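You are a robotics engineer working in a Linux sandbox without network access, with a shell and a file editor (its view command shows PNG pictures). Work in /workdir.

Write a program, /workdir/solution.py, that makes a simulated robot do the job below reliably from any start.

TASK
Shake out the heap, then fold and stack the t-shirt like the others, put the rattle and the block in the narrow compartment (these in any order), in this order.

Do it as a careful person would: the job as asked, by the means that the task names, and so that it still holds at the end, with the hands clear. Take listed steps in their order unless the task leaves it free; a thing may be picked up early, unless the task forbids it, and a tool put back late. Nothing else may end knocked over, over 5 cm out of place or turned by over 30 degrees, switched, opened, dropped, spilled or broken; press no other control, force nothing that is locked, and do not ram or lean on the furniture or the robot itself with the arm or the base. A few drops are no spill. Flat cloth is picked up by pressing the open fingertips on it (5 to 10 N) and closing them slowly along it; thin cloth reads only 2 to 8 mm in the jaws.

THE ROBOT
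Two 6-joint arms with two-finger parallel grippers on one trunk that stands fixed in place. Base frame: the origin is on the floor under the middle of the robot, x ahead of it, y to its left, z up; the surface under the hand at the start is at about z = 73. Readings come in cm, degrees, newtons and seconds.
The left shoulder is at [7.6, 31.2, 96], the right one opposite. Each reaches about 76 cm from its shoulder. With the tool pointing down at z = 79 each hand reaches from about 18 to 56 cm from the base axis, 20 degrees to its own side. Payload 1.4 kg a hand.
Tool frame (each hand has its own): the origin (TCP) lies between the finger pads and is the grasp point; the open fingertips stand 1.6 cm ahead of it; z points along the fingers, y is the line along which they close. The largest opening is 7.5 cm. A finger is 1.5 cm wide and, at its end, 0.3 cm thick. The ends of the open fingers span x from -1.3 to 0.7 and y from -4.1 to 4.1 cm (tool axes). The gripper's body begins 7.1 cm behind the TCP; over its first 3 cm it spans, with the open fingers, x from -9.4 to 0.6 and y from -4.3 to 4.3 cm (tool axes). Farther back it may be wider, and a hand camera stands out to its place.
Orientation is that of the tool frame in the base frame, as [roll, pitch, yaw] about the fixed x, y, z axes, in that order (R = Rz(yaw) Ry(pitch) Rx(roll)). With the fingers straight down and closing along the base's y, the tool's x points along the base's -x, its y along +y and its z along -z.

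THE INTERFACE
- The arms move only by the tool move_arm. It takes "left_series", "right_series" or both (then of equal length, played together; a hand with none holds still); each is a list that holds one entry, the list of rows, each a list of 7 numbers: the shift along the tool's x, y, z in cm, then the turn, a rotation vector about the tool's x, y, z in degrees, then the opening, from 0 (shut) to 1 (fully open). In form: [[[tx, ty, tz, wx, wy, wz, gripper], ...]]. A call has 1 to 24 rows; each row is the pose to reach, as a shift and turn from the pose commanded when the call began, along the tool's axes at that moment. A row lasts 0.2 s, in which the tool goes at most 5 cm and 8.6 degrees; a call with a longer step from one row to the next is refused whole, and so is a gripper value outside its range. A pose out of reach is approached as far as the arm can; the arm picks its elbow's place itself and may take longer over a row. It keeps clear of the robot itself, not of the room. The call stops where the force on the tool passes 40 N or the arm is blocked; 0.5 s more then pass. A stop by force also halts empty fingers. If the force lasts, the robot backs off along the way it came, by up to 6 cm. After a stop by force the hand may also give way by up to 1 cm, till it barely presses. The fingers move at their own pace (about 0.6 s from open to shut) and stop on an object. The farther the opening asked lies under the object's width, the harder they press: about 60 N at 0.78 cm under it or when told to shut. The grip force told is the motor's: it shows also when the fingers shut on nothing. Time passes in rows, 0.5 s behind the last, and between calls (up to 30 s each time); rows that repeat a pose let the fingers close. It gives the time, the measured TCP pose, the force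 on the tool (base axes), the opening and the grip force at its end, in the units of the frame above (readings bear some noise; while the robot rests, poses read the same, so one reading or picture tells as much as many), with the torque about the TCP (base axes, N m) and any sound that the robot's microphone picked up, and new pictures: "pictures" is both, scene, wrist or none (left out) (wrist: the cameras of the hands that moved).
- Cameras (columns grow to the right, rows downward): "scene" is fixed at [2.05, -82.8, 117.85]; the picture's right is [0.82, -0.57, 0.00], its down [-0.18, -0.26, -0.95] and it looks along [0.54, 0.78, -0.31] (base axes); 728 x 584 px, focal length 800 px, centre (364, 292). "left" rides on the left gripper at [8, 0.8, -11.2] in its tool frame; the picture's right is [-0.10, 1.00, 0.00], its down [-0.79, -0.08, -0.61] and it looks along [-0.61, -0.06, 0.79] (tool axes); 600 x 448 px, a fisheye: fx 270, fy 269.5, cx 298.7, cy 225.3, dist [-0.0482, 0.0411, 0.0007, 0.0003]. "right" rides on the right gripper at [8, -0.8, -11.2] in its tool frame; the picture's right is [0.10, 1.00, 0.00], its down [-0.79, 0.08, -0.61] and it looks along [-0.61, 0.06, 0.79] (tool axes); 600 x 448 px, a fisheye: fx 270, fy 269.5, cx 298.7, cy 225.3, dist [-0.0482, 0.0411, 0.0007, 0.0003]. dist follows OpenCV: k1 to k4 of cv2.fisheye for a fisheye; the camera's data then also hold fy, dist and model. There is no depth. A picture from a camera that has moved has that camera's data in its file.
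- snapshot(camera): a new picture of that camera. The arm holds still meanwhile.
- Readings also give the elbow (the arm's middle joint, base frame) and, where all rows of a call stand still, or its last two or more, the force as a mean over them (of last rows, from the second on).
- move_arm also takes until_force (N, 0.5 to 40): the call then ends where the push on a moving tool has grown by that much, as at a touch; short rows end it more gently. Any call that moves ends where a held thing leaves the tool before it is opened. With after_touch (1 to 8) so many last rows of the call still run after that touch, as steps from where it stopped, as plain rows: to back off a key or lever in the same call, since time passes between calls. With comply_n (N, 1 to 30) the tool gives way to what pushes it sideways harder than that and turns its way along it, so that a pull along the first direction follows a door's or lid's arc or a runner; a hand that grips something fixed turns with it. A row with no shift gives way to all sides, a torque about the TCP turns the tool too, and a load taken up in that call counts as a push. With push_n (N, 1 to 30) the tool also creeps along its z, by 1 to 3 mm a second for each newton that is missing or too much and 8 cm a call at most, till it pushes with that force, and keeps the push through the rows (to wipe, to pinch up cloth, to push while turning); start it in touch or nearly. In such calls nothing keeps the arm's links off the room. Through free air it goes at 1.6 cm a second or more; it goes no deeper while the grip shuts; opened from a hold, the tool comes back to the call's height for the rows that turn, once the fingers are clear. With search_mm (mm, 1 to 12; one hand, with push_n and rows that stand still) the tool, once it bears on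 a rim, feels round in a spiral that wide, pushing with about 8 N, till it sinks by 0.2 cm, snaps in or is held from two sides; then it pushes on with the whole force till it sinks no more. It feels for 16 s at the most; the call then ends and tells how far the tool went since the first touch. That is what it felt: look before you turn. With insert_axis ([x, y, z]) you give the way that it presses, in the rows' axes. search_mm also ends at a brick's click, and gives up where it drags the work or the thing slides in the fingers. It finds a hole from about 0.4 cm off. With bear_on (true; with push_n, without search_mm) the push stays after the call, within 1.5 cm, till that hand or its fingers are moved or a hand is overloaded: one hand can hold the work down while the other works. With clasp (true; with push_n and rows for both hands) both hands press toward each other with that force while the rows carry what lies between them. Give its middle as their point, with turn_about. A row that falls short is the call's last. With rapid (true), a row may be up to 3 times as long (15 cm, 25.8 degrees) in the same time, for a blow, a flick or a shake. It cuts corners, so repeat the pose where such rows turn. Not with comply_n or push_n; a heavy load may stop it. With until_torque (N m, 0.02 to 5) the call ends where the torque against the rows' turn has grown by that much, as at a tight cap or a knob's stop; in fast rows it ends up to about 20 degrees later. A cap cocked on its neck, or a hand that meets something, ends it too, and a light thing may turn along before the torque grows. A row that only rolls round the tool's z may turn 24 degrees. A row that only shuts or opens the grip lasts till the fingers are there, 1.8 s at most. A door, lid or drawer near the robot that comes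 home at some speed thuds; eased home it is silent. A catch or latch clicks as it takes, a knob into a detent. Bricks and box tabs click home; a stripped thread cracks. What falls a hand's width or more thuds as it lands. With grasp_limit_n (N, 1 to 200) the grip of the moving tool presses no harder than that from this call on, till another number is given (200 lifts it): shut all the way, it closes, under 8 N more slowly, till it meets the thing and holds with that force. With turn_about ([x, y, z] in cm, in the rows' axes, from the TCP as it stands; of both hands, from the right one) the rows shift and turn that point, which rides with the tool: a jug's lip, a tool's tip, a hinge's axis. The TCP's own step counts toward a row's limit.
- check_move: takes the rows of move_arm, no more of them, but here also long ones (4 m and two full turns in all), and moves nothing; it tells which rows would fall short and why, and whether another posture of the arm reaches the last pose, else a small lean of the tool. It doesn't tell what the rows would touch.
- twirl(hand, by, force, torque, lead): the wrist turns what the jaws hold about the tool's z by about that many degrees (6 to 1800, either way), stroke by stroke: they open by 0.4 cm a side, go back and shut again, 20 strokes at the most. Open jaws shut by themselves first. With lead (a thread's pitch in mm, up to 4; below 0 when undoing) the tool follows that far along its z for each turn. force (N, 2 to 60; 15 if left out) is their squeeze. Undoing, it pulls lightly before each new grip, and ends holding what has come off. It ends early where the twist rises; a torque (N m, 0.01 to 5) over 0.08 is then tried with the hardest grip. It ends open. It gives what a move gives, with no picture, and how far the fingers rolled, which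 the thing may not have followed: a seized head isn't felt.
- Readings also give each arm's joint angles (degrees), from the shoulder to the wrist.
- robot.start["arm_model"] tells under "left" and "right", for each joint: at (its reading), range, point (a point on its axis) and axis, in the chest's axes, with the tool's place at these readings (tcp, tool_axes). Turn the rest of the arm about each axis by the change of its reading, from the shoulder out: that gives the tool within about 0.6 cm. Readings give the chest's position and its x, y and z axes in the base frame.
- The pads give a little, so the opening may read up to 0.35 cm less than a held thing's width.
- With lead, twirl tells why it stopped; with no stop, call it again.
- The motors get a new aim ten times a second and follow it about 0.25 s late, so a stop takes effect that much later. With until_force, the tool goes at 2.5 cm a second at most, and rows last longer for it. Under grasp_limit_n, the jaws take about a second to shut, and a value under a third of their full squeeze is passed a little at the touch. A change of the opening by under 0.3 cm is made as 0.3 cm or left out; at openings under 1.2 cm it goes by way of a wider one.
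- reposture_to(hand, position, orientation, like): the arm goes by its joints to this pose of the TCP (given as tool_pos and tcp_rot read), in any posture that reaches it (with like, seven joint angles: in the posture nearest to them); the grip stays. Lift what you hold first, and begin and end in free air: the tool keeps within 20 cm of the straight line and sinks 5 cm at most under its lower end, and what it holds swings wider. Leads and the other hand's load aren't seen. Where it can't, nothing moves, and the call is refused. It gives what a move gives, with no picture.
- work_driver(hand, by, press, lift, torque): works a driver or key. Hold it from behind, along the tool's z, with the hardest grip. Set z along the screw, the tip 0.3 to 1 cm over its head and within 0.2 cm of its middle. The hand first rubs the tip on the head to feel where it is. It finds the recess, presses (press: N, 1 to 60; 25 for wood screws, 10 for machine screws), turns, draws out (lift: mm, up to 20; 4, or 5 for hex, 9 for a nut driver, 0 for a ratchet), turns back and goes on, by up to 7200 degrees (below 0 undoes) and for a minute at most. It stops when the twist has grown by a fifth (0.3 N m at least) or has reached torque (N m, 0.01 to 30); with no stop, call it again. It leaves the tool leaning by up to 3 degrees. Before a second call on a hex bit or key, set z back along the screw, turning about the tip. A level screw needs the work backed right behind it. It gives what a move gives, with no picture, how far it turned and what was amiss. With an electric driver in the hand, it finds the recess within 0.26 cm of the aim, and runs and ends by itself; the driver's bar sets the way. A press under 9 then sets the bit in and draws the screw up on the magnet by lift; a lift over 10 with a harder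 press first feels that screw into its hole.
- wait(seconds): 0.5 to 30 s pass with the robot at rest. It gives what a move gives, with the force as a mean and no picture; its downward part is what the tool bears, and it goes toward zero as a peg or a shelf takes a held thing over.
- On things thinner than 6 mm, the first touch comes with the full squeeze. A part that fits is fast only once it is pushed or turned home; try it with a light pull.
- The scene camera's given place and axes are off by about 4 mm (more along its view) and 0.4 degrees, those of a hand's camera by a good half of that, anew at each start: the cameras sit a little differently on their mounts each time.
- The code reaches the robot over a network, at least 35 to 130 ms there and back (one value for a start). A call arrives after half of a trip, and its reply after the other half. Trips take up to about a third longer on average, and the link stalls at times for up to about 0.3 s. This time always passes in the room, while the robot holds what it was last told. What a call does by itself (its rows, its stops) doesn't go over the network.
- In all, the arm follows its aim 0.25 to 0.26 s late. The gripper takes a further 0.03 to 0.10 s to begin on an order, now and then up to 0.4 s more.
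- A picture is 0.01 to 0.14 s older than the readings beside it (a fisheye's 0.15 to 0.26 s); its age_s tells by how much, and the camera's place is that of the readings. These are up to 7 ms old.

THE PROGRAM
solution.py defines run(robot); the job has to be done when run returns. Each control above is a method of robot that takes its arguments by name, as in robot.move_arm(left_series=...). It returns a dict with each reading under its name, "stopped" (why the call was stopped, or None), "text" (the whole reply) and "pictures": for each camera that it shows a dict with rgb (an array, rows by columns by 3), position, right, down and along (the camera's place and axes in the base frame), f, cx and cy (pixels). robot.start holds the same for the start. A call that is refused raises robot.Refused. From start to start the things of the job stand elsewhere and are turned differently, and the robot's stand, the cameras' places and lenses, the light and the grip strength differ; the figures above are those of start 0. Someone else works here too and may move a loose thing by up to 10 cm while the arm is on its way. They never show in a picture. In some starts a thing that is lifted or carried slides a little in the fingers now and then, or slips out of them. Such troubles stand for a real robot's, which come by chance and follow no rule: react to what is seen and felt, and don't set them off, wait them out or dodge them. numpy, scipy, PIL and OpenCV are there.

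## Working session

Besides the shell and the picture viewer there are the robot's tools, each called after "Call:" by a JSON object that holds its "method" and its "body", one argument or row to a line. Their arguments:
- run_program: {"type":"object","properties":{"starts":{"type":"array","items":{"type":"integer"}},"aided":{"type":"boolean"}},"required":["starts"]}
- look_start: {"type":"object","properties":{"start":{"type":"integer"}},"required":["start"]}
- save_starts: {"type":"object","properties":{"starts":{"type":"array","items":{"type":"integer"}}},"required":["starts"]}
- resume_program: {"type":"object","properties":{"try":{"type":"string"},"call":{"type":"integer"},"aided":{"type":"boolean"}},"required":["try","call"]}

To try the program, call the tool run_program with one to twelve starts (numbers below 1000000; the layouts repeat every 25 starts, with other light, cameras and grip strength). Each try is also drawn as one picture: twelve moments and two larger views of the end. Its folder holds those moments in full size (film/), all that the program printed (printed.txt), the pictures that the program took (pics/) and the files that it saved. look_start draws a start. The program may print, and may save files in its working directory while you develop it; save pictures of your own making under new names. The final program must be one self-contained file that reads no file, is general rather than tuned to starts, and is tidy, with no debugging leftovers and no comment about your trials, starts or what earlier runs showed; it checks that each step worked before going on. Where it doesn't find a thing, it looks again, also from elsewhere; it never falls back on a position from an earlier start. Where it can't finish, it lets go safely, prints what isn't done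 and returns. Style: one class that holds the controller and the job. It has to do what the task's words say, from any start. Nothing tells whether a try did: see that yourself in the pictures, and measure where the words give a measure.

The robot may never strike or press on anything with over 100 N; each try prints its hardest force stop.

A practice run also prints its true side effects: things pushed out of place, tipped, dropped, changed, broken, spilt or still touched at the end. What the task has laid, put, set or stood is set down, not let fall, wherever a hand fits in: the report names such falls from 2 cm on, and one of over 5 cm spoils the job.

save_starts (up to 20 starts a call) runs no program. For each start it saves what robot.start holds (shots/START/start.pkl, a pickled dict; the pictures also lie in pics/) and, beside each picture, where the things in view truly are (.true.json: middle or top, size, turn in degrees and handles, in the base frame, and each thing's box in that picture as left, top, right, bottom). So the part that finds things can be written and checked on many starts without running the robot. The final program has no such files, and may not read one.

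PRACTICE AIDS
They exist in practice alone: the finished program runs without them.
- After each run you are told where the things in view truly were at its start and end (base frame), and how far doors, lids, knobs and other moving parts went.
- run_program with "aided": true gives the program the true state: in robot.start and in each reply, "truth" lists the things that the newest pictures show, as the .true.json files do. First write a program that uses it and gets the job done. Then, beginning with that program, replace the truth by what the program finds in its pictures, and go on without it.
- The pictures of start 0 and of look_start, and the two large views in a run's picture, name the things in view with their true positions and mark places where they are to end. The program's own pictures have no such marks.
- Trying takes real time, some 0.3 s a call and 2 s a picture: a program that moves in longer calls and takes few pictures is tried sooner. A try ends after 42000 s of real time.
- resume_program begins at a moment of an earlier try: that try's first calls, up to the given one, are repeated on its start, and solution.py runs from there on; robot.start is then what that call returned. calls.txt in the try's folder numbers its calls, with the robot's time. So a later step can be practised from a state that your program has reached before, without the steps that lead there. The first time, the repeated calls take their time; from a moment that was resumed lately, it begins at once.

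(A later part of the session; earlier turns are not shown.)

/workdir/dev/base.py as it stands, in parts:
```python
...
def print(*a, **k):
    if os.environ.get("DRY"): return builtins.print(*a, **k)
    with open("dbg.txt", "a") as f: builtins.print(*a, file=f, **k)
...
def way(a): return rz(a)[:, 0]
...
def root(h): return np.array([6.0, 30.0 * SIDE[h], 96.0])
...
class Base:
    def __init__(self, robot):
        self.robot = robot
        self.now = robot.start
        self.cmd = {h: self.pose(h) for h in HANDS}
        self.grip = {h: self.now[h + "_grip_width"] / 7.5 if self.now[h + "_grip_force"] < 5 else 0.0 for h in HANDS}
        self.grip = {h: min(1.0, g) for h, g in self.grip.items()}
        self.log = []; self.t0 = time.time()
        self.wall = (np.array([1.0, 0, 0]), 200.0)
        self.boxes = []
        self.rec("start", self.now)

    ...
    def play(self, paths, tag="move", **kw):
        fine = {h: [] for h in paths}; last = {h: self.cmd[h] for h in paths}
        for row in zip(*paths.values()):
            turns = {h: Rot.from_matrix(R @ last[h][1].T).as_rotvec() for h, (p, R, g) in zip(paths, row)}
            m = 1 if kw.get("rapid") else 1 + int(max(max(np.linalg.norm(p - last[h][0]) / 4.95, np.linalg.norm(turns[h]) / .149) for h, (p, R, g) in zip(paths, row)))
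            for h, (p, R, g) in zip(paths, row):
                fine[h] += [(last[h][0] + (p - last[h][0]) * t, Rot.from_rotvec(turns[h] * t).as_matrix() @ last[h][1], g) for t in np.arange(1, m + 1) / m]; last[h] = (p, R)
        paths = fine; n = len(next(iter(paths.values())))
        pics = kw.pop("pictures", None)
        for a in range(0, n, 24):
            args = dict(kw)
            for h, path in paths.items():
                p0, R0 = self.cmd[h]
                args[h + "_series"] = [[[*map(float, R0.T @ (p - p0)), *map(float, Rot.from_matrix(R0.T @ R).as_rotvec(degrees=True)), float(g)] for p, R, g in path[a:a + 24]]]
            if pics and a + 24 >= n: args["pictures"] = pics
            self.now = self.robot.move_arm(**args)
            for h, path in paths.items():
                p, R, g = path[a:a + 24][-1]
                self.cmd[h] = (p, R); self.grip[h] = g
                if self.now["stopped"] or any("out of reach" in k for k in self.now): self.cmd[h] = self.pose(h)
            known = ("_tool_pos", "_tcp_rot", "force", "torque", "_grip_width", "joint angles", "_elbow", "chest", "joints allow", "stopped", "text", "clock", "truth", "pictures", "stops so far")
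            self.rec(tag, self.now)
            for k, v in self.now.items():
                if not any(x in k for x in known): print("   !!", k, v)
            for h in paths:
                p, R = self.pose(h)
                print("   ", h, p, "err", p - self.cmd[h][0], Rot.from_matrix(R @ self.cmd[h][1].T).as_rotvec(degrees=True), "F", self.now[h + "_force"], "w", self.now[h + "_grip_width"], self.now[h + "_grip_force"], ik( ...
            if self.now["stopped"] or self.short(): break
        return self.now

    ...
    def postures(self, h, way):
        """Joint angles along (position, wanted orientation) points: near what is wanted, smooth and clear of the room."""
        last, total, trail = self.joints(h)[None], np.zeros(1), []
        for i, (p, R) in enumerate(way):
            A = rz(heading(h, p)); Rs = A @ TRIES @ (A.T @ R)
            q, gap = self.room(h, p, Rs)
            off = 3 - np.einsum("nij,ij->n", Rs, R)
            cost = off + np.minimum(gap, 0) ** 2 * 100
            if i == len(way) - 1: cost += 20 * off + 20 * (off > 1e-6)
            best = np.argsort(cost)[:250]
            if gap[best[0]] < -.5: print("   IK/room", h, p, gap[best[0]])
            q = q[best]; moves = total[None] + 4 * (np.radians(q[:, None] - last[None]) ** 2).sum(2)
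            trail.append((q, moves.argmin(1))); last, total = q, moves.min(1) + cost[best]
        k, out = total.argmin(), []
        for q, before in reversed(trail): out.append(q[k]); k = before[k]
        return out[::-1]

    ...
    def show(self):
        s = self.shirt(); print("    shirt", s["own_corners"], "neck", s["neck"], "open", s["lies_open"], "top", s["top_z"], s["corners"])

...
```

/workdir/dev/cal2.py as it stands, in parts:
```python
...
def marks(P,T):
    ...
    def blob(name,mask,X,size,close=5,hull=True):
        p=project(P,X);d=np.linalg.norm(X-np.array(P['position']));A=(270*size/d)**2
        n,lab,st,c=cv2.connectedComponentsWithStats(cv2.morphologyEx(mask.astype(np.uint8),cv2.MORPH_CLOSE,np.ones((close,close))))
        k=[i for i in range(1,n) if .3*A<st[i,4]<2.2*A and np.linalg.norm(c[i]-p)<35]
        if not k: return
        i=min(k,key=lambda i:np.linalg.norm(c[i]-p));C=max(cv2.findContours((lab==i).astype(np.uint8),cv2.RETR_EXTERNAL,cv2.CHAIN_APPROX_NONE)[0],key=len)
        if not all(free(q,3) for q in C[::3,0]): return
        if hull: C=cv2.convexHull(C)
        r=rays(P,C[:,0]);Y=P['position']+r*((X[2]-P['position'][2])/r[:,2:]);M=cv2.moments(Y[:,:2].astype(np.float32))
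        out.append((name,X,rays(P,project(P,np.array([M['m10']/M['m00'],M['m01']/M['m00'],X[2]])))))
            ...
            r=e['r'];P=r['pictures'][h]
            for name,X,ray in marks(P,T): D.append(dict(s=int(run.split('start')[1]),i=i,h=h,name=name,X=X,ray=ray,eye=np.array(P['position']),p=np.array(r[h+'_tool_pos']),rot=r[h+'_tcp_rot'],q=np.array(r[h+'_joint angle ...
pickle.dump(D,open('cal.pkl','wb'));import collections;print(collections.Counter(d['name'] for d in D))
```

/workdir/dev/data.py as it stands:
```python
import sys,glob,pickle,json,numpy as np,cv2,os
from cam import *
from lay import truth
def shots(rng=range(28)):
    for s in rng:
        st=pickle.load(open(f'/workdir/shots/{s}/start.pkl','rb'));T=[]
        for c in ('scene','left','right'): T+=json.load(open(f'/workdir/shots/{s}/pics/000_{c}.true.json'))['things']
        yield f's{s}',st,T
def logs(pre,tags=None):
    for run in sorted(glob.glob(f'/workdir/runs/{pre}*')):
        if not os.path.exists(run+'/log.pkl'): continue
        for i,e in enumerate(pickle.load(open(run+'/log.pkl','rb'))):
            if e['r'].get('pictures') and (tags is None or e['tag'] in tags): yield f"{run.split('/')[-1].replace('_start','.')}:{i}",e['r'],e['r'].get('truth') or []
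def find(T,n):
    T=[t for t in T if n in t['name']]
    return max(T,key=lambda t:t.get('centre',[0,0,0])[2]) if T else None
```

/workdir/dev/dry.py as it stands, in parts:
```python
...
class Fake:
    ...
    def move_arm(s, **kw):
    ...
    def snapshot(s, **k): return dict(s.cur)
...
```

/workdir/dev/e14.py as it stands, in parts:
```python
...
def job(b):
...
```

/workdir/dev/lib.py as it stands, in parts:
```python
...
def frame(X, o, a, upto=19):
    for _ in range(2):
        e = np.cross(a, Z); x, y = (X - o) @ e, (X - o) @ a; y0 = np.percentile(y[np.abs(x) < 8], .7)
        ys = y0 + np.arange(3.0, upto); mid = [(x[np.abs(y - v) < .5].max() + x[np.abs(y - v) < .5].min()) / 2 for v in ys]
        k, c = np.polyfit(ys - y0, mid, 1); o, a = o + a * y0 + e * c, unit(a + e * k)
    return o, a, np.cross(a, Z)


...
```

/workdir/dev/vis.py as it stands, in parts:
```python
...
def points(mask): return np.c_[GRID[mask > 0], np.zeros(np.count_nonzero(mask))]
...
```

```bash
mkdir -p /workdir/dev/s && cd /workdir/dev/s && cat > p1.py <<'E'
"""Shake out, fold and stack a baby t-shirt, then put a rattle and a block in the tray.

Lengths are in cm and angles in degrees, in the base frame. A hand's pose is the
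point between its fingertips together with the rotation matrix of its tool frame.
"""
from types import SimpleNamespace

import cv2
import numpy as np
from scipy.optimize import least_squares
from scipy.spatial.transform import Rotation

HANDS = ("left", "right")
SIDE = {"left": 1, "right": -1}
OTHER = {"left": "right", "right": "left"}
UP = np.array([0, 0, 1.0])
DOWN = np.diag([-1.0, 1.0, -1.0])

# The robot. Points on a hand are given in tool axes, from its fingertips.
ROOT = {hand: np.array([6.0, 30.0 * SIDE[hand], 96.0]) for hand in HANDS}
JOINT_LOW = np.array([-145.0, -85, 5, -85, -84, -115])
JOINT_HIGH = np.array([145.0, 115, 170, 85, 84, 115])
TCP = np.array([0.3, 0, -1.6])
WRIST = np.array([-4.1, 0, -18.23])
HAND_BALLS = np.array([[-8.1, 2.5, -8.9], [-8.1, -2.5, -8.9], [-4.1, 3.2, -10.6], [-4.1, -3.2, -10.6],
                       [-4.1, 0, -14.1], [-4.1, 0, -18.6], [8.8, 0, -13.4]])
BALL_RADII = np.array([1.3, 1.3, 2.2, 2.2, 3.2, 3.5, 1.5, 3.7, 4.5, 5, 5, 5])
BEAM = (np.array([4.0, 0, 83]), np.eye(3), np.array([12.0, 44, 3]))
JAWS = 7.5

# The things. Flat sizes are (depth away from the robot, width).
TABLE_Z, RIM_Z, PILE_Z = 73.0, 75.6, 77.4
TABLE_SIZE = np.array([52.0, 120.0])
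TRAY_SIZE = np.array([34.5, 25.0])
PILE_SIZE = np.array([19.9, 18.0])
PILE_IN_TRAY, COMPARTMENT_IN_TRAY = -4.9, 12.9
MIDDLE_Z = {"rattle": 74.6, "block": 74.9, "heap": 75.0, "pile": PILE_Z}
TOYS = ("rattle", "block")

# The plan view on which pictures are measured.
CELLS_PER_CM = 4
GRID = np.stack(np.meshgrid(np.arange(-40, 120, 1 / CELLS_PER_CM), np.arange(-120, 100, 1 / CELLS_PER_CM),
                            [0], indexing="ij"), -1)[:, :, 0].astype(np.float32)


def unit(v):
    return v / (np.linalg.norm(v, axis=-1, keepdims=True) + 1e-12)


def length(v):
    """Horizontal length."""
    return np.hypot(v[..., 0], v[..., 1])


def azimuth(v):
    return np.degrees(np.arctan2(v[..., 1], v[..., 0]))


def toward(angle):
    """Horizontal unit vector with this azimuth."""
    angle = np.radians(angle)
    return np.stack([np.cos(angle), np.sin(angle), 0 * angle], -1)


def left_of(v):
    return np.cross(UP, v)


def at(point, z):
    """The same point at another height."""
    return point * np.array([1, 1, 0]) + z * UP


def wrap(angle, period=360):
    return (angle + period / 2) % period - period / 2


def turn(axes, *angles):
    """Rotation matrices for turns about fixed axes, one after the other."""
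    return Rotation.from_euler(axes, np.stack(np.broadcast_arrays(*angles), -1), degrees=True).as_matrix()


def about(vector):
    return Rotation.from_rotvec(vector, degrees=True).as_matrix()


def rotation_vector(matrix):
    return Rotation.from_matrix(matrix).as_rotvec(degrees=True)


def tool(yaw, lean, spin=0):
    """Fingers down, spun about themselves, then leaning toward the azimuth yaw."""
    return turn("zyz", spin, -np.asarray(lean), yaw) @ DOWN


def combinations(*choices):
    return [axis.ravel() for axis in np.meshgrid(*choices, indexing="ij")]


def corners(middle, along, size):
    """Corners of a flat rectangle, in order round it."""
    return np.array([middle + (along * i * size[0] + left_of(along) * j * size[1]) / 2
                     for i, j in ((1, 1), (1, -1), (-1, -1), (-1, 1))])


def outside(points, middle, along, size):
    """How far points lie outside a flat rectangle; negative inside it."""
    x = np.abs(((points - middle) * along).sum(-1)) - size[0] / 2
    y = np.abs(((points - middle) * left_of(along)).sum(-1)) - size[1] / 2
    return np.hypot(np.maximum(x, 0), np.maximum(y, 0)) + np.minimum(np.maximum(x, y), 0)


def farthest(points, direction, band=0.5):
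    """The middle of a shape's outermost end in a direction."""
    direction = unit(direction)
    reach = points @ direction
    middle = points[reach > reach.max() - band].mean(0)
    return middle + direction * (reach.max() - middle @ direction)


def forward(q):
    """Pose of an ideal arm's hand, from the arm's root."""
    q2, q3, q4 = np.radians(np.cumsum(q[1:4]) - [0, 90, 180])
    out = 2 + 26.4 * np.sin(q2) + 24.5 * np.cos(q3) + 6 * np.sin(q3) - 7.4 * np.sin(q4)
    up = 26.4 * np.cos(q2) - 24.5 * np.sin(q3) + 6 * np.cos(q3) - 7.4 * np.cos(q4)
    rot = turn("yz", np.degrees(q4), q[0]) @ turn("zx", q[5], q[4]) @ DOWN
    return toward(q[0]) * out + UP * up - rot @ WRIST, rot


def inverse(tips, rots):
    """Joint angles of an ideal arm for a stack of poses, and whether the arm is long enough."""
    wrist = tips + rots @ WRIST
    yaw = np.arctan2(wrist[:, 1], wrist[:, 0])
    c, s, m = np.cos(yaw)[:, None], np.sin(yaw)[:, None], rots @ DOWN
    out, side, up = c * m[:, 0] + s * m[:, 1], c * m[:, 1] - s * m[:, 0], m[:, 2]
    pitch = np.arctan2(out[:, 2], up[:, 2])
    roll, spin = np.arcsin(np.clip(-side[:, 2], -1, 1)), np.arctan2(side[:, 0], side[:, 1])
    r, z = length(wrist) - 2 + 7.4 * np.sin(pitch), wrist[:, 2] + 7.4 * np.cos(pitch)
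    upper, lower = 26.4, np.hypot(24.5, 6)
    stretch = (r * r + z * z - upper ** 2 - lower ** 2) / (2 * upper * lower)
    bend = np.arccos(np.clip(stretch, -1, 1))
    q2 = np.arctan2(r, z) - np.arctan2(lower * np.sin(bend), upper + lower * np.cos(bend))
    q3 = bend + np.arctan2(6, 24.5)
    q = np.degrees(np.stack([yaw, q2, q3, wrap(pitch - q2 - q3 + np.pi, 2 * np.pi), roll, spin], 1))
    return q, (np.abs(stretch) < 0.975) & (length(wrist) > 11)


def sag(q):
    """How far the joints give under the arm's weight, which their readings don't show."""
    q = np.radians(q.T)
    return np.array([0 * q[0], 0.7 * np.sin(q[1]), 0 * q[2], np.sin(q[1] + q[2] + q[3]),
                     -0.6 * np.sin(q[4]), 0 * q[5]]).T


def arm_balls(tips, rots, q):
    """Middles of the balls that cover a hand and its forearm, from the arm's root."""
    out, q2 = toward(q[:, 0]), np.radians(q[:, 1:2])
    pitch = np.radians(q[:, 1:4].sum(1, keepdims=True) - 180)
    wrist = tips + rots @ WRIST
    joint = wrist + 7.4 * (np.sin(pitch) * out + np.cos(pitch) * UP)
    motor = wrist + 5.3 * (np.cos(pitch) * out - np.sin(pitch) * UP)
    elbow = (2 + 26.4 * np.sin(q2)) * out + 26.4 * np.cos(q2) * UP
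    hand = np.atleast_2d(tips)[:, None] + HAND_BALLS @ rots.transpose(0, 2, 1)
    arm = np.stack([motor, joint, (2 * joint + elbow) / 3, (joint + 2 * elbow) / 3, elbow], 1)
    return np.concatenate([hand, arm], 1)


def arms_gap(balls, others):
    """The least gap between two arms' balls."""
    squares = ((balls ** 2).sum(-1)[..., None] + (others ** 2).sum(-1)[..., None, :]
               - 2 * balls @ np.swapaxes(others, -1, -2))
    return (np.sqrt(np.abs(squares)) - BALL_RADII[:, None] - BALL_RADII).min((-2, -1))


def lens(picture, angle):
    """Distance from a picture's centre, in focal lengths, at which a ray at this angle (rad) lands."""
    if "dist" not in picture:
        return np.tan(np.minimum(angle, 1.4))
    return angle * np.polyval([*picture["dist"][::-1], 1], angle * angle)


def to_pixels(picture, rays):
    off = length(rays) + 1e-9
    scale = picture["f"] * lens(picture, np.arctan2(off, rays[..., 2])) / off
    return (rays[..., :2] * scale[..., None] + [picture["cx"], picture["cy"]]).astype(np.float32)


def to_rays(picture, pixels):
    off = (pixels - np.array([picture["cx"], picture["cy"]])) / picture["f"]
    angles = np.linspace(0, 1.4, 200)
    angle = np.interp(length(off), lens(picture, angles), angles)[..., None]
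    return np.concatenate([unit(off) * np.sin(angle), np.cos(angle)], -1)


def commonest(values, low, high):
    counts, edges = np.histogram(values, 60, (low, high))
    return edges[np.convolve(counts, np.hanning(9), "same").argmax():][:2].mean()


def morph(mask, operation, radius):
    disc = cv2.getStructuringElement(cv2.MORPH_ELLIPSE, (2 * radius + 1,) * 2)
    return cv2.morphologyEx(mask.astype(np.uint8), operation, disc) > 0


def outlines(mask):
    """The outlines of a mask's patches, the largest first."""
    found = cv2.findContours(mask.astype(np.uint8), cv2.RETR_EXTERNAL, cv2.CHAIN_APPROX_NONE)[0]
    return [outline[:, 0] for outline in sorted(found, key=cv2.contourArea, reverse=True)]


def filled(shape, patches):
    return cv2.drawContours(np.zeros(shape, np.uint8), patches, -1, 1, -1) > 0


def centroid(outline):
    """Middle and area of a flat outline."""
    moments = cv2.moments(outline[:, :2].astype(np.float32))
    area = moments["m00"] + 1e-9
    return np.array([moments["m10"] / area, moments["m01"] / area, outline[0, 2]]), area


def fit_rectangle(evidence, size, angles):
    """Middle and direction of the rectangle that takes in the most evidence of a plan view."""
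    around = np.median(GRID[evidence > 0], 0)
    steps = np.arange(-0.8, 0.8, 1 / CELLS_PER_CM / max(size)) * max(size)
    box = tuple(int(side * CELLS_PER_CM) | 1 for side in size[::-1])
    fits = []
    for angle in angles:
        along, across = toward(angle), toward(angle + 90)
        first = (around + steps[0] * (along + across) - GRID[0, 0]) * CELLS_PER_CM
        turned = cv2.warpAffine(evidence.astype(np.float32), np.c_[across, along, first][1::-1],
                                (len(steps),) * 2, flags=cv2.INTER_LINEAR | cv2.WARP_INVERSE_MAP)
        score = cv2.GaussianBlur(cv2.blur(turned, box, borderType=cv2.BORDER_CONSTANT), (0, 0), 2)
        i, j = np.unravel_index(score.argmax(), score.shape)
        fits.append((score[i, j], around + steps[i] * along + steps[j] * across, along))
    return max(fits, key=lambda fit: fit[0])[1:]


class GiftPacker:
    """The controller and the job. A step that finds it has failed raises RuntimeError."""

    def __init__(self, robot):
        self.robot = robot
        self.reading = robot.start
        self.aim = {hand: self.read_pose(hand) for hand in HANDS}
        self.opening = {hand: min(1.0, self.width(hand) / JAWS) for hand in HANDS}
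        self.joint_error = {hand: np.zeros(6) for hand in HANDS}
        self.root = dict(ROOT)
        self.scene_error = np.zeros(6)
        self.mount = {hand: self.camera_mount(hand, robot.start["pictures"][hand]) for hand in HANDS}
        self.table = None
        self.tray = None
        self.toys = {}
        self.deviations = turn("zxy", *combinations(range(-90, 91, 15), range(-45, 46, 15), range(-98, 43, 7)))

    # ---- The arms ----

    def read_pose(self, hand):
        rot = turn("xyz", *self.reading[hand + "_tcp_rot"])
        return self.reading[hand + "_tool_pos"] - rot @ TCP, rot

    def width(self, hand):
        return self.reading[hand + "_grip_width"]

    def joints(self, hand, measured=False):
        tip, rot = self.read_pose(hand) if measured else self.aim[hand]
        return inverse(tip - ROOT[hand], rot[None])[0][0]

    def pose(self, hand, q=None):
        """Where a hand truly is at these joint readings (by default, the commanded ones)."""
        q = self.joints(hand) if q is None else q
        tip, rot = forward(q + self.joint_error[hand] + sag(q))
        return tip + self.root[hand], rot

    def room(self, hand, tips, rots):
        """For a stack of true poses: joint readings, the arm's balls, and their clearance."""
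        true_q, reached = inverse(tips - self.root[hand], rots)
        q = true_q - self.joint_error[hand] - sag(true_q)
        balls = self.root[hand] + arm_balls(tips - self.root[hand], rots, true_q)
        gap = balls[..., 2] - TABLE_Z - 0.5
        boxes = [(*BEAM, 2.0)]
        if self.table is not None:
            gap = np.minimum(gap, self.from_wall(balls) - 1.0)
        if self.tray is not None:
            boxes.append((at(self.tray[0], TABLE_Z), turn("z", azimuth(self.tray[1])), [*TRAY_SIZE / 2, 4.5], 0.7))
        for middle, axes, half, margin in boxes:
            beyond = np.maximum(np.abs((balls - middle) @ axes) - half, 0)
            gap = np.minimum(gap, np.linalg.norm(beyond, axis=2) - margin)
        reached &= np.all((q >= JOINT_LOW) & (q <= JOINT_HIGH), 1)
        return q, balls, np.where(reached, (gap - BALL_RADII).min(1), -99.0)

    def from_wall(self, points):
        return (self.table[0] - points) @ self.table[1] + TABLE_SIZE[0] / 2

    def balls(self, hand):
        tip, rot = self.pose(hand)
        return self.room(hand, tip, rot[None])[1][0]

    def postures(self, hand, poses, others):
        """Joint readings and balls along poses, whose rotations may bend to stay in reach and clear."""
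        last, total, trail = self.joints(hand)[None], np.zeros(1), []
        for (tip, rot), other in zip(poses, others):
            heading = turn("z", azimuth(tip - ROOT[hand]))
            rots = heading @ self.deviations @ (heading.T @ rot)
            q, balls, gap = self.room(hand, tip, rots)
            if gap.max() < -1.5:
                raise RuntimeError(f"the {hand} arm has no room at {np.round(tip)}")
            off = 3 - np.einsum("nij,ij->n", rots, rot)
            cost = off + 100 * np.minimum(gap, 0) ** 2 + np.minimum(arms_gap(balls, other) - 4, 0) ** 2 * 5
            if len(trail) == len(poses) - 1:
                cost += 20 * off + 20 * (off > 1e-6)
            best = np.argsort(cost)[:200]
            moves = total + 4 * (np.radians(q[best, None] - last) ** 2).sum(2)
            trail.append((q[best], balls[best], moves.argmin(1)))
            last, total = q[best], moves.min(1) + cost[best]
        choice, chosen = total.argmin(), []
        for q, balls, before in reversed(trail):
            chosen.insert(0, (q[choice], balls[choice]))
            choice = before[choice]
        return [np.array(column) for column in zip(*chosen)]

    def send(self, rows, **options):
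        """Command each hand's list of poses, as they are read. Returns whether all were reached."""
        count = len(next(iter(rows.values())))
        for first in range(0, count, 24):
            series = {}
            for hand, poses in rows.items():
                tip0, rot0 = self.aim[hand]
                series[hand + "_series"] = [[
                    np.r_[rot0.T @ (tip + rot @ TCP - tip0) - TCP, rotation_vector(rot0.T @ rot),
                          self.opening[hand]].tolist() for tip, rot in poses[first:first + 24]]]
            self.reading = self.robot.move_arm(**series, **options)
            cut = self.reading["stopped"] or any("out of reach" in key for key in self.reading)
            for hand, poses in rows.items():
                self.aim[hand] = self.read_pose(hand) if cut else poses[first:first + 24][-1]
            if self.reading["stopped"]:
                raise RuntimeError(f"a move was stopped: {self.reading['stopped']}")
            if cut:
                return False
        return True

    def drive(self, courses, step, swivel=8.0):
        """Go through joint readings, by at most step cm and swivel degrees a row."""
        courses = {hand: np.vstack([self.joints(hand), q]) for hand, q in courses.items()}
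        marks = np.arange(len(next(iter(courses.values()))))

        def poses(hand, times):
            between = np.array([np.interp(times, marks, joint) for joint in courses[hand].T]).T
            return [(ROOT[hand] + tip, rot) for tip, rot in map(forward, between)]

        times, need = np.linspace(0, marks[-1], 6 * marks[-1] + 1), 1e-6
        for hand in courses:
            tips, rots = map(np.array, zip(*poses(hand, times)))
            swivels = rotation_vector(rots[1:] @ rots[:-1].transpose(0, 2, 1))
            need = np.maximum(need, np.linalg.norm([np.diff(tips, axis=0) / step, swivels / swivel], axis=2).max(0))
        rows = np.r_[0, np.cumsum(need)]
        times = np.interp(np.linspace(0, rows[-1], int(np.ceil(rows[-1])) + 1)[1:], rows, times)
        if not self.send({hand: poses(hand, times) for hand in courses}):
            if swivel < 3:
                raise RuntimeError("an arm could not follow its way")
            nearest = sum(np.abs(q - self.joints(hand)).sum(1) for hand, q in courses.items()).argmin()
            self.drive({hand: q[min(nearest + 1, marks[-1]):] for hand, q in courses.items()}, step * 0.6, swivel * 0.6)

    def trace(self, stations, step=4.5):
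        """Move in straight lines through stations, each a dict of the hands' true poses."""
        last = {hand: self.pose(hand) for hand in stations[0]}
        dense = {hand: [] for hand in last}
        for station in stations:
            changes = {hand: (tip - last[hand][0], rotation_vector(rot @ last[hand][1].T))
                       for hand, (tip, rot) in station.items()}
            count = 1 + int(max(np.linalg.norm([shift / 7, swivel / 25], axis=1).max()
                                for shift, swivel in changes.values()))
            for hand, (shift, swivel) in changes.items():
                dense[hand] += [(self.within_reach(hand, last[hand][0] + shift * t), about(swivel * t) @ last[hand][1])
                                for t in np.arange(1, count + 1) / count]
            last = station
        order = sorted(dense, key=lambda hand: -max(length(tip - ROOT[hand]) for tip, _ in dense[hand]))
        others = [self.balls(OTHER[order[0]]) + 999 * UP * (len(order) - 1)] * len(dense[order[0]])
        courses = {}
        for hand in order + order[:len(order) - 1]:
            courses[hand], others = self.postures(hand, dense[hand], others)
        self.drive(courses, step)

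    def within_reach(self, hand, tip):
        out = at(tip - self.root[hand], 0)
        return tip - unit(out) * max(0, length(out) - np.interp(tip[2], [74, 90, 105, 115], [72.5, 76, 76, 73.5]))

    def travel(self, goals):
        """Go to poses in free air, turning joint by joint and rising over what lies between."""
        ends = {hand: (self.joints(hand), self.postures(hand, [goal], [self.balls(hand) + 999 * UP])[0][0])
                for hand, goal in goals.items()}
        count = 1 + int(max(np.abs(b - a).max() for a, b in ends.values()) / 20)
        stations = [{} for _ in range(count)]
        for hand, (a, b) in ends.items():
            start, end = self.pose(hand, a)[0], self.pose(hand, b)[0]
            clear = min(91, min(start[2], end[2]) + length(end - start))
            for station, t in zip(stations, np.arange(1, count + 1) / count):
                tip, rot = self.pose(hand, a + (b - a) * t)
                station[hand] = at(tip, max(tip[2], clear * (t < 1))), rot
        self.trace(stations)

    def reach(self, goals):
        """Travel to goals, with a hand that has none out of the way."""
        idle = [hand for hand in HANDS
                if hand not in goals and np.linalg.norm(self.pose(hand)[0] - self.rest(hand)[0]) > 5]
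        if goals or idle:
            self.travel({**goals, **{hand: self.rest(hand) for hand in idle}})

    @staticmethod
    def rest(hand):
        return ROOT[hand] + 22 * toward(25 * SIDE[hand]) + 7 * UP, tool(25 * SIDE[hand], 20)

    def shift(self, hands, *offsets, step=4.0):
        """Move hands through offsets from where they are, as far as possible without turning them."""
        poses = {hand: self.pose(hand) for hand in hands}
        self.trace([{hand: (tip + offset, rot) for hand, (tip, rot) in poses.items()} for offset in offsets], step)

    def jaws(self, hands, opening):
        self.opening.update({hand: opening for hand in hands})
        self.send({hand: [self.aim[hand]] for hand in hands})

E
cat > p2.py <<'E'
    # ---- Seeing ----

    def camera_mount(self, name, picture):
        """A camera's place and axes: on its hand, or in the room for the scene camera."""
        tip, rot = self.read_pose(name) if name in HANDS else (np.zeros(3), np.eye(3))
        return (picture["position"] - tip) @ rot, np.array([picture[key] for key in ("right", "down", "along")]) @ rot

    def camera(self, view):
        eye, axes = view.mount
        if view.name not in HANDS:
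            return eye + self.scene_error[:3], axes @ about(self.scene_error[3:])
        tip, rot = self.pose(view.name, view.joints)
        return tip + rot @ eye, axes @ rot.T

    def on_plane(self, view, pixels, z):
        eye, axes = self.camera(view)
        rays = to_rays(view.picture, pixels) @ axes
        return eye + rays * (z - eye[2]) / np.minimum(rays[..., 2:], -1e-3)

    def from_above(self, view, z, *masks):
        """Masks of a picture on the plan view, for things at height z."""
        eye, axes = self.camera(view)
        pixels = to_pixels(view.picture, (GRID + np.float32(z * UP - eye)) @ np.float32(axes.T))
        return [cv2.remap(mask.astype(np.float32), pixels, None, cv2.INTER_LINEAR) > 0.5 for mask in masks]

    def unhidden(self, view, pixels):
        """The part of a picture in which neither the hand nor the robot's beam is in the way."""
        free = np.ones(pixels.shape[:2], np.uint8)
        if view.name in HANDS:
            eye, axes = view.mount
            free[length(pixels - [view.picture["cx"], view.picture["cy"]]) > 290] = 0
            free[296:, 100:500] = 0
            for side in (1, -1):
                finger = np.array([[x, side * (self.width(view.name) / 2 + y), z]
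                                   for xs, ys, z in (((-1.2, 1.2), (-0.3, 0.7), 0.3), ((-9.3, 1.1), (-0.3, 3), -8.7))
                                   for x in xs for y in ys])
                cv2.fillConvexPoly(free, cv2.convexHull(np.int32(to_pixels(view.picture, (finger - eye) @ axes.T))), 0)
        for z in (80, 83, 86):
            if z < self.camera(view)[0][2]:
                free[outside(self.on_plane(view, pixels, z), BEAM[0], toward(0), 2 * BEAM[2]) < 1] = 0
        return free > 0

    def interpret(self, name, picture):
        """Sort a picture's pixels by their colour against that of the table, which is grey."""
        view = SimpleNamespace(name=name, picture=picture, mount=self.camera_mount(name, picture),
                               joints=self.joints(name, measured=True) if name in HANDS else None)
        pixels = np.dstack(np.indices(picture["rgb"].shape[:2])[::-1])
        ground = self.on_plane(view, pixels, TABLE_Z)
        view.seen = self.unhidden(view, pixels)
        zone = view.seen & (length(ground) < 85 if self.table is None else outside(ground, *self.table, TABLE_SIZE) < 0)
        zone = zone if zone.sum() > 500 else view.seen
        logs = np.log(cv2.GaussianBlur(picture["rgb"].astype(np.float32), (0, 0), 1.0) + 6)
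        light, red, blue = logs[..., 1], logs[..., 0] - logs[..., 1], logs[..., 2] - logs[..., 1]
        green = -0.62 * red - 0.38 * blue
        lit = zone & (light > np.percentile(light[zone], 95) - 0.9) & (logs.min(2) < np.log(250))
        grey = lit & (np.abs(green - commonest(green[lit & (red - blue < 0.3)], -0.12, 0.075)) < 0.02)
        grey = grey if grey.any() else zone
        view.brightness = np.exp(np.median(light[grey]))
        light, red, blue, green = (channel - np.median(channel[grey]) for channel in (light, red, blue, green))
        bright = view.seen & (light > -1.6)
        view.table = view.seen & (np.abs(red) < 0.06) & (np.abs(blue) < 0.06) & (np.abs(light + 0.15) < 0.5)
        view.cloth = bright & (green > 0.07) & (red < -0.02) & (blue < 0.1)
        view.blue = bright & (blue - red > 0.45) & (blue > 0.1)
        view.red = bright & (red > 0.3) & (red + blue > 0.05)
        view.wood = bright & (red > 0.08) & (blue < -0.17) & ~view.red
        view.pink = bright & (red > 0.11) & (red + blue > 0.03) & (light > -0.6)
        return view

    def look(self, name):
        """A fresh view from a camera, taken again while it is badly exposed."""
        for _ in range(3):
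            view = self.interpret(name, self.robot.snapshot(camera=name)["pictures"][name])
            if 45 < view.brightness < 215:
                break
            self.reading = self.robot.wait(seconds=0.5)
        return view

    def patches(self, view, mask, z, ground=None):
        """Outlines, at height z, of the patches that are wholly in view and lie on the given ground."""
        found = []
        for outline in outlines(mask)[:8]:
            patch = filled(mask.shape, [cv2.convexHull(outline)])
            ring = morph(patch, cv2.MORPH_DILATE, 7) & ~morph(patch, cv2.MORPH_DILATE, 3)
            inside = outline.min() > 1 and np.all(outline.max(0) < np.array(mask.shape[::-1]) - 2)
            whole = inside and len(outline) > 12 and view.seen[morph(patch, cv2.MORPH_DILATE, 2)].all()
            if whole and (ground is None or ground[ring].mean() > 0.35):
                found.append(self.on_plane(view, outline, z))
        return [outline for outline in found if self.table is None
                or outside(outline.mean(0), *self.table, TABLE_SIZE) < 2]

    def see_rattle(self, view, ground):
        """Middle and direction of the rattle, whose ends are two blue knobs."""
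        knobs = map(centroid, self.patches(view, morph(view.blue, cv2.MORPH_CLOSE, 1), MIDDLE_Z["rattle"], ground))
        knobs = [middle for middle, area in knobs if 4 < area < 60]
        pairs = [(a, b) for i, a in enumerate(knobs) for b in knobs[:i] if 5.5 < length(a - b) < 11.5]
        return next((((a + b) / 2, unit(a - b)) for a, b in pairs), None)

    def see_block(self, view, ground):
        """Middle and direction of the block: what its outline covers at both its foot and its top."""
        eye, z = self.camera(view)[0], MIDDLE_Z["block"]
        for outline in self.patches(view, morph(view.red, cv2.MORPH_CLOSE, 3), z, ground):
            foot, top = (cv2.convexHull(np.float32(outline + (eye - outline) * rise / (eye[2] - z))[:, :2].copy())
                         for rise in (-1.8, 1.8))
            area, square = cv2.intersectConvexConvex(foot, top)
            if 7 < area < 30:
                _, sides, angle = cv2.minAreaRect(square)
                if max(sides) < 1.7 * min(sides):
                    hull = cv2.convexHull(np.float32(outline[:, :2]), returnPoints=False)[:, 0]
                    return centroid(outline[hull])[0], toward(angle)
        return None

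    def see_toys(self, view, ground):
        found = {"rattle": self.see_rattle(view, ground), "block": self.see_block(view, ground)}
        return {name: toy for name, toy in found.items() if toy is not None}

    def landmarks(self, view):
        found = {name: toy[0] for name, toy in self.see_toys(view, view.table).items()}
        for name, mask in (("heap", view.cloth), ("pile", view.pink)):
            for middle, area in map(centroid, self.patches(view, morph(mask, cv2.MORPH_OPEN, 1), MIDDLE_Z[name])[:2]):
                if 180 < area < 520:
                    found[name] = middle
        return {name: middle for name, middle in found.items() if length(middle) < 110}

    def calibrate(self, views):
        """Find the joints' offsets that make all views agree on where the things lie."""
        sights = []
        for view in views:
            eye, axes = self.camera(view)
            sights.append({name: (middle, axes @ unit(middle - eye)) for name, middle in self.landmarks(view).items()})
        names = sorted({name for sight in sights for name in sight})
        guesses = [np.median([sight[name][0] for sight in sights if name in sight], 0) for name in names]
        usual = np.array([0.0, 45, 75, 60, 0, 0])
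        spread = np.r_[[0.5, 0.7, 0.9, 2.7, 1.2, 2.0, 0.35, 0.3, 0.25] * 2, [0.4] * 3, [0.3] * 3, [20] * 2 * len(names)]

        def misfit(scaled):
            x = scaled * spread
            for hand, errors in zip(HANDS, (x[:9], x[9:18])):
                self.joint_error[hand] = errors[:6]
                self.root[hand] = ROOT[hand] + errors[6:] + forward(usual)[0] - forward(usual + errors[:6] + sag(usual))[0]
            self.scene_error = x[18:24]
            places = {name: guess + np.r_[shift, 0] for name, guess, shift in zip(names, guesses, x[24:].reshape(-1, 2))}
            misses = [scaled]
            for view, sight in zip(views, sights):
                eye, axes = self.camera(view)
                for name, (_, ray) in sight.items():
                    miss = np.degrees(axes @ unit(places[name] - eye) - ray) / (0.25 if name in TOYS else 0.5)
                    misses.append(miss / (1 + miss @ miss / 9) ** 0.4)
            return np.concatenate(misses)

        misfit(least_squares(misfit, np.zeros(len(spread)), ftol=1e-4, max_nfev=40).x)

    def see_table(self, views):
        evidence = 0
        for view in views:
            things = view.cloth | view.blue | view.red | view.pink
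            table, other = self.from_above(view, TABLE_Z, view.table, view.seen & ~view.table & ~things)
            evidence = evidence + 1.0 * table - 1.0 * other
        if np.count_nonzero(evidence > 0) < 1000 * CELLS_PER_CM ** 2:
            raise RuntimeError("the table was not found")
        rough = azimuth(fit_rectangle(np.sign(evidence), TABLE_SIZE, range(-85, 90, 10))[1])
        self.table = fit_rectangle(np.sign(evidence), TABLE_SIZE, rough + np.arange(-7, 7.1, 0.5))

    def see_tray(self, views):
        """Middle of the tray and the direction of its narrow compartment, or None."""
        evidence = wood = pile = 0
        for view in views:
            body = morph(view.wood | view.pink | view.red, cv2.MORPH_OPEN, 1)
            foot, bare_foot = self.from_above(view, TABLE_Z, body, view.table)
            top, bare_top, wooden, soft = self.from_above(view, RIM_Z, body, view.table, view.wood, view.pink | view.cloth)
            evidence = evidence + 1.0 * (foot & top) - 1.0 * (bare_foot | bare_top)
            wood, pile = wood | wooden, pile | soft
        solid = morph((evidence > 0) & (outside(GRID, *self.table, TABLE_SIZE) < -0.5), cv2.MORPH_CLOSE, 3)
        body = filled(solid.shape, [cv2.convexHull(outline) for outline in outlines(solid)[:1]])
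        wood, pile = GRID[body & (wood > 0)], GRID[body & (pile > 0)]
        if min(len(wood), len(pile)) < 40 * CELLS_PER_CM ** 2:
            return None
        evidence = np.where(body & (evidence >= 0), 1.0, -1.0 * (evidence < 0) * ~morph(body, cv2.MORPH_ERODE, 8))
        rough = azimuth(wood.mean(0) - pile.mean(0))
        rough = azimuth(fit_rectangle(evidence, TRAY_SIZE, rough + np.arange(-60, 61, 5))[1])
        return fit_rectangle(evidence, TRAY_SIZE, rough + np.arange(-4, 4.1, 0.5))

E
cat > ../tcal.py <<'E'
import sys,time,pickle,glob,numpy as np
exec(open('s/p1.py').read()+open('s/p2.py').read())
from data import find
np.set_printoptions(precision=1,suppress=True,linewidth=200,legacy='1.25')
use=eval(sys.argv[1]);scene=int(sys.argv[2]);full=len(sys.argv)>3;E=[];ims=[]
for run in sorted(glob.glob('/workdir/runs/019*')):
    L=pickle.load(open(run+'/log.pkl','rb'));T=sum((e['r'].get('truth') or [] for e in L),[]);g=GiftPacker(SimpleNamespace(start=L[0]['r']));V=[];t=time.time()
    def get(i,c): g.reading=L[i]['r'];return g.interpret(c,L[i]['r']['pictures'][c])
    V=[get(i,h) for i in use for h in HANDS];S=[get(1,'scene')][:scene];t1=time.time()
    g.calibrate(V+S);t2=time.time();e=[]
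    for i in range(10,16):
        for h in HANDS:
            v=get(i,h);e+=[length(p[0]-find(T,n)['centre']) for n,p in g.see_toys(v,v.table).items() if length(p[0]-g.camera(v)[0])<1.5*(g.camera(v)[0][2]-73)]
    E+=e;out=[run[-7:],'n',[len(g.landmarks(v)) for v in V+S],g.joint_error['left'],g.joint_error['right'],np.array(e)]
    if full:
        t3=time.time();g.see_table(V);t4=time.time();tr=g.see_tray(V);c=find(T,'compartment');f=toward(c['yaw']+90)
        out=[out[0],'table',azimuth(g.table[1]).round(1),(g.table[0]@g.table[1]-26).round(1),(g.table[0]@left_of(g.table[1])).round(1),'tray err',tr and ((tr[0]-c['top']+12.9*f)[:2],wrap(azimuth(tr[1])-c['yaw']-90).round(1)),'t',np.diff([t,t1,t2,t3,t4,time.time()])]
    print(*out)
print(np.percentile(E,[50,90,100]).round(2).tolist())
E
cd ..; python tcal.py "[1,2,3]" 1; python tcal.py "[1,3,4,5,6]" 1 | tail -13; python tcal.py "[1,3,4,5,6]" 0 | tail -1;  python tcal.py "[1,2,3]" 1 f
```

```text
_start0 n [3, 2, 4, 2, 4, 0, 3] [ 0.  -0.  -0.4 -3.7  0.8 -1.2] [ 0.2 -0.2  0.4  5.1 -0.1  0.9] [0.4 0.7 0.9 0.5 0.6 1.1 1.1 1.1 0.9]
_start1 n [3, 3, 4, 3, 2, 0, 3] [ 0.1  0.1  0.2  2.7  0.6 -0.4] [ 0.   0.1 -0.1 -1.9  0.9 -2.4] [0.5 0.7 0.6 0.7 0.7 0.2 0.4 0.2 0.8 0.8 0.7 0.7]
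start10 n [0, 2, 3, 3, 2, 1, 3] [-0.  -0.1 -0.2 -1.4  0.8 -1.7] [-0.  -0.1 -0.1  0.2  0.5 -1.9] [0.4 0.3 0.4 0.3 0.2]
start16 n [2, 2, 4, 2, 4, 1, 4] [-0.1 -0.2 -0.  -0.8  0.5  0. ] [ 0.3 -0.2  0.1  2.7  0.  -0.3] [1.1 0.5 0.4 0.3 1.2 0.8 0.7 0.6 1.5]
start19 n [0, 2, 2, 2, 1, 0, 2] [ 0.   0.1  0.1  0.8 -0.1  0.6] [-0.   0.1 -0.  -0.5  1.1 -2.6] [1.  0.6 1.1 1.  0.1]
start24 n [2, 1, 3, 1, 2, 0, 2] [ 0.1 -0.   0.  -0.8 -0.6  1.2] [0.  0.  0.1 2.1 0.  0.5] [0.8 0.3 0.8]
start25 n [2, 2, 2, 2, 2, 1, 3] [ 0.1  0.  -0.2 -3.8  1.3 -0.4] [ 0.2 -0.   0.4  5.4 -0.5  0.5] [1.  1.1 1.1 0.9 0.5]
_start3 n [1, 2, 2, 0, 2, 0, 1] [-0.  -0.   0.   0.1 -1.9  5.7] [-0.   0.1  0.4  3.6 -0.6 -0. ] [0.3 0.1 0.2 0.3 0.4 0.5]
_start4 n [1, 1, 2, 1, 1, 0, 3] [ 0.1  0.2  0.1  0.6 -1.1  2.2] [-0.  -0.1 -0.1 -1.6  0.6 -2.5] [0.1 0.5 0.4]
_start6 n [1, 1, 2, 2, 2, 0, 3] [ 0.1  0.1  0.5  4.   1.3 -0.7] [ 0.2 -0.1  0.1  2.7  0.2  1.3] [0.7 0.6 0.7 0.8 0.2 0.6 0.8 1.  0.1]
_start8 n [1, 2, 2, 2, 2, 0, 2] [ 0.1  0.  -0.1 -0.6 -1.6  2.5] [ 0.1 -0.1 -0.1  0.6 -0.5  2.1] [0.7 0.6 0.6 0.6 0.6 0.3 0.4 0.4 0.8 0.6]
_start9 n [2, 0, 2, 2, 1, 0, 3] [-0.   0.1  0.2  3.1  1.2 -2.4] [0.1 0.1 0.3 3.8 0.1 1.8] [0.4 0.5 0.9 1.1 0.4 0.2 0.8 0.7 0.9 0.5 0.9 0.2 0.7 0.2]
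[0.61, 1.07, 1.53]
_start0 n [3, 2, 4, 0, 4, 2, 2, 0, 4, 2, 3] [-0.2  0.2 -0.3 -3.8  1.2 -0.6] [-0.  -0.   0.2  5.1 -0.   1.2] [0.4 0.5 0.5 0.4 0.5 1.3 1.  0.9 0.7]
_start1 n [3, 3, 2, 0, 4, 2, 3, 2, 4, 2, 3] [0.1 0.1 0.1 2.7 0.9 0.1] [-0.3  0.3  0.2 -2.3  1.2 -1.9] [0.6 0.6 0.5 0.4 0.4 0.1 0.3 0.2 0.6 0.6 0.4 0.5]
start10 n [0, 2, 2, 1, 2, 2, 3, 2, 3, 1, 3] [-0.1 -0.1 -0.2 -1.4  1.2 -1.3] [-0.1  0.2  0.2 -0.5  0.9 -1.2] [0.1 0.1 0.3 0.2 0.  0.1]
start16 n [2, 2, 4, 1, 4, 2, 2, 2, 2, 2, 4] [-0.2 -0.2  0.2 -0.7  0.9  0.5] [ 0.1 -0.5  0.2  2.1  0.5  0.1] [0.9 0.5 0.4 0.6 0.3 0.5 0.2 0.2 1.1]
start19 n [0, 2, 1, 0, 1, 2, 1, 3, 2, 2, 2] [ 0.   0.2  0.2  0.9 -0.   0.7] [-0.1  0.2  0.4 -0.9  1.3 -2.4] [0.2 0.1 0.9 0.3 0.1]
start24 n [2, 1, 2, 0, 1, 1, 2, 2, 2, 0, 2] [ 0.   0.   0.5 -1.2 -0.7  1.5] [ 0.   0.1  0.3  2.  -0.1  0.2] [0.3 0.3 0.8]
start25 n [2, 2, 2, 1, 3, 3, 3, 2, 3, 2, 3] [ 0.  -0.2 -0.3 -3.4  1.  -0.6] [0.  0.3 0.7 5.1 0.2 1. ] [0.9 1.  0.9 0.8 0.4]
_start3 n [1, 2, 2, 0, 2, 1, 2, 2, 2, 2, 1] [ 0.1  0.1  0.3 -0.1 -1.6  6.1] [ 0.1 -0.1  0.2  2.9 -1.7  1.3] [0.2 0.2 0.1 0.2 0.3 0.4]
_start4 n [1, 1, 1, 0, 4, 0, 3, 2, 1, 0, 3] [ 0.2  0.3  0.4  0.3 -1.   2. ] [-0.1 -0.1 -0.  -1.   0.3 -1.2] [0.6 0.7 1.1]
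_start6 n [1, 1, 2, 0, 2, 2, 2, 2, 1, 2, 3] [-0.2  0.   0.7  4.   1.7  0.3] [ 0.1 -0.2  0.2  2.3  0.6  2.3] [0.3 0.2 0.5 0.3 0.1 0.4 0.1 0.7 0.3 0.2 0.6]
_start8 n [1, 2, 2, 0, 2, 3, 2, 1, 1, 2, 2] [ 0.6  0.2 -0.1 -0.4 -1.8  2.2] [ 0.1 -0.1 -0.2  0.4 -0.5  1.8] [0.5 0.9 0.8 0.7 0.5 0.4 0.8 0.6 0.7 0.3]
_start9 n [2, 0, 1, 0, 3, 2, 3, 1, 3, 2, 3] [-0.2  0.3  0.5  2.9  1.  -2.4] [0.1 0.1 0.5 4.4 0.1 1.6] [0.6 0.5 0.7 1.  0.5 0.9 0.9 0.8 1.1 0.5 0.3 0.4 1.1 0.8 0.9]
[0.48, 0.92, 1.29]
[0.49, 0.96, 1.31]
_start0 table 0.5 67.8 -0.7 tray err None t [1.3 0.3 2.5 0.5 0.5]
_start1 table -1.0 30.7 -39.5 tray err (array([-0.5, -0.4]), -0.6) t [1.5 0.3 2.4 0.4 0.5]
start10 table -25.5 69.1 -30.4 tray err None t [1.6 0.3 2.4 0.5 0.4]
start16 table 8.0 62.0 -42.8 tray err None t [1.4 0.3 2.6 0.4 0.4]
start19 table -45.0 26.5 -1.4 tray err (array([-0.1, -1.1]), -1.5) t [1.4 0.3 2.5 0.5 0.5]
start24 table 0.0 16.0 13.5 tray err (array([-0.4, -0.5]), 0.6) t [1.4 0.2 2.5 0.5 0.5]
start25 table 0.5 27.3 -7.7 tray err (array([ 0.7, -0.4]), -0.3) t [1.5 0.3 2.7 0.6 0.6]
_start3 table 82.0 -4.3 -69.0 tray err None t [1.4 0.4 2.5 0.4 0.5]
_start4 table 26.0 24.5 -81.6 tray err None t [1.4 0.3 2.6 0.4 0.4]
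_start6 table -0.5 67.3 -59.1 tray err None t [1.4 0.4 2.5 0.5 0.6]
_start8 table -45.0 26.0 -6.7 tray err (array([-0.4, -0. ]), -0.3) t [1.5 0.3 2.5 0.4 0.4]
_start9 table 12.5 57.4 -60.6 tray err None t [1.3 0.3 2.4 0.4 0.4]
[0.61, 1.07, 1.53]
```

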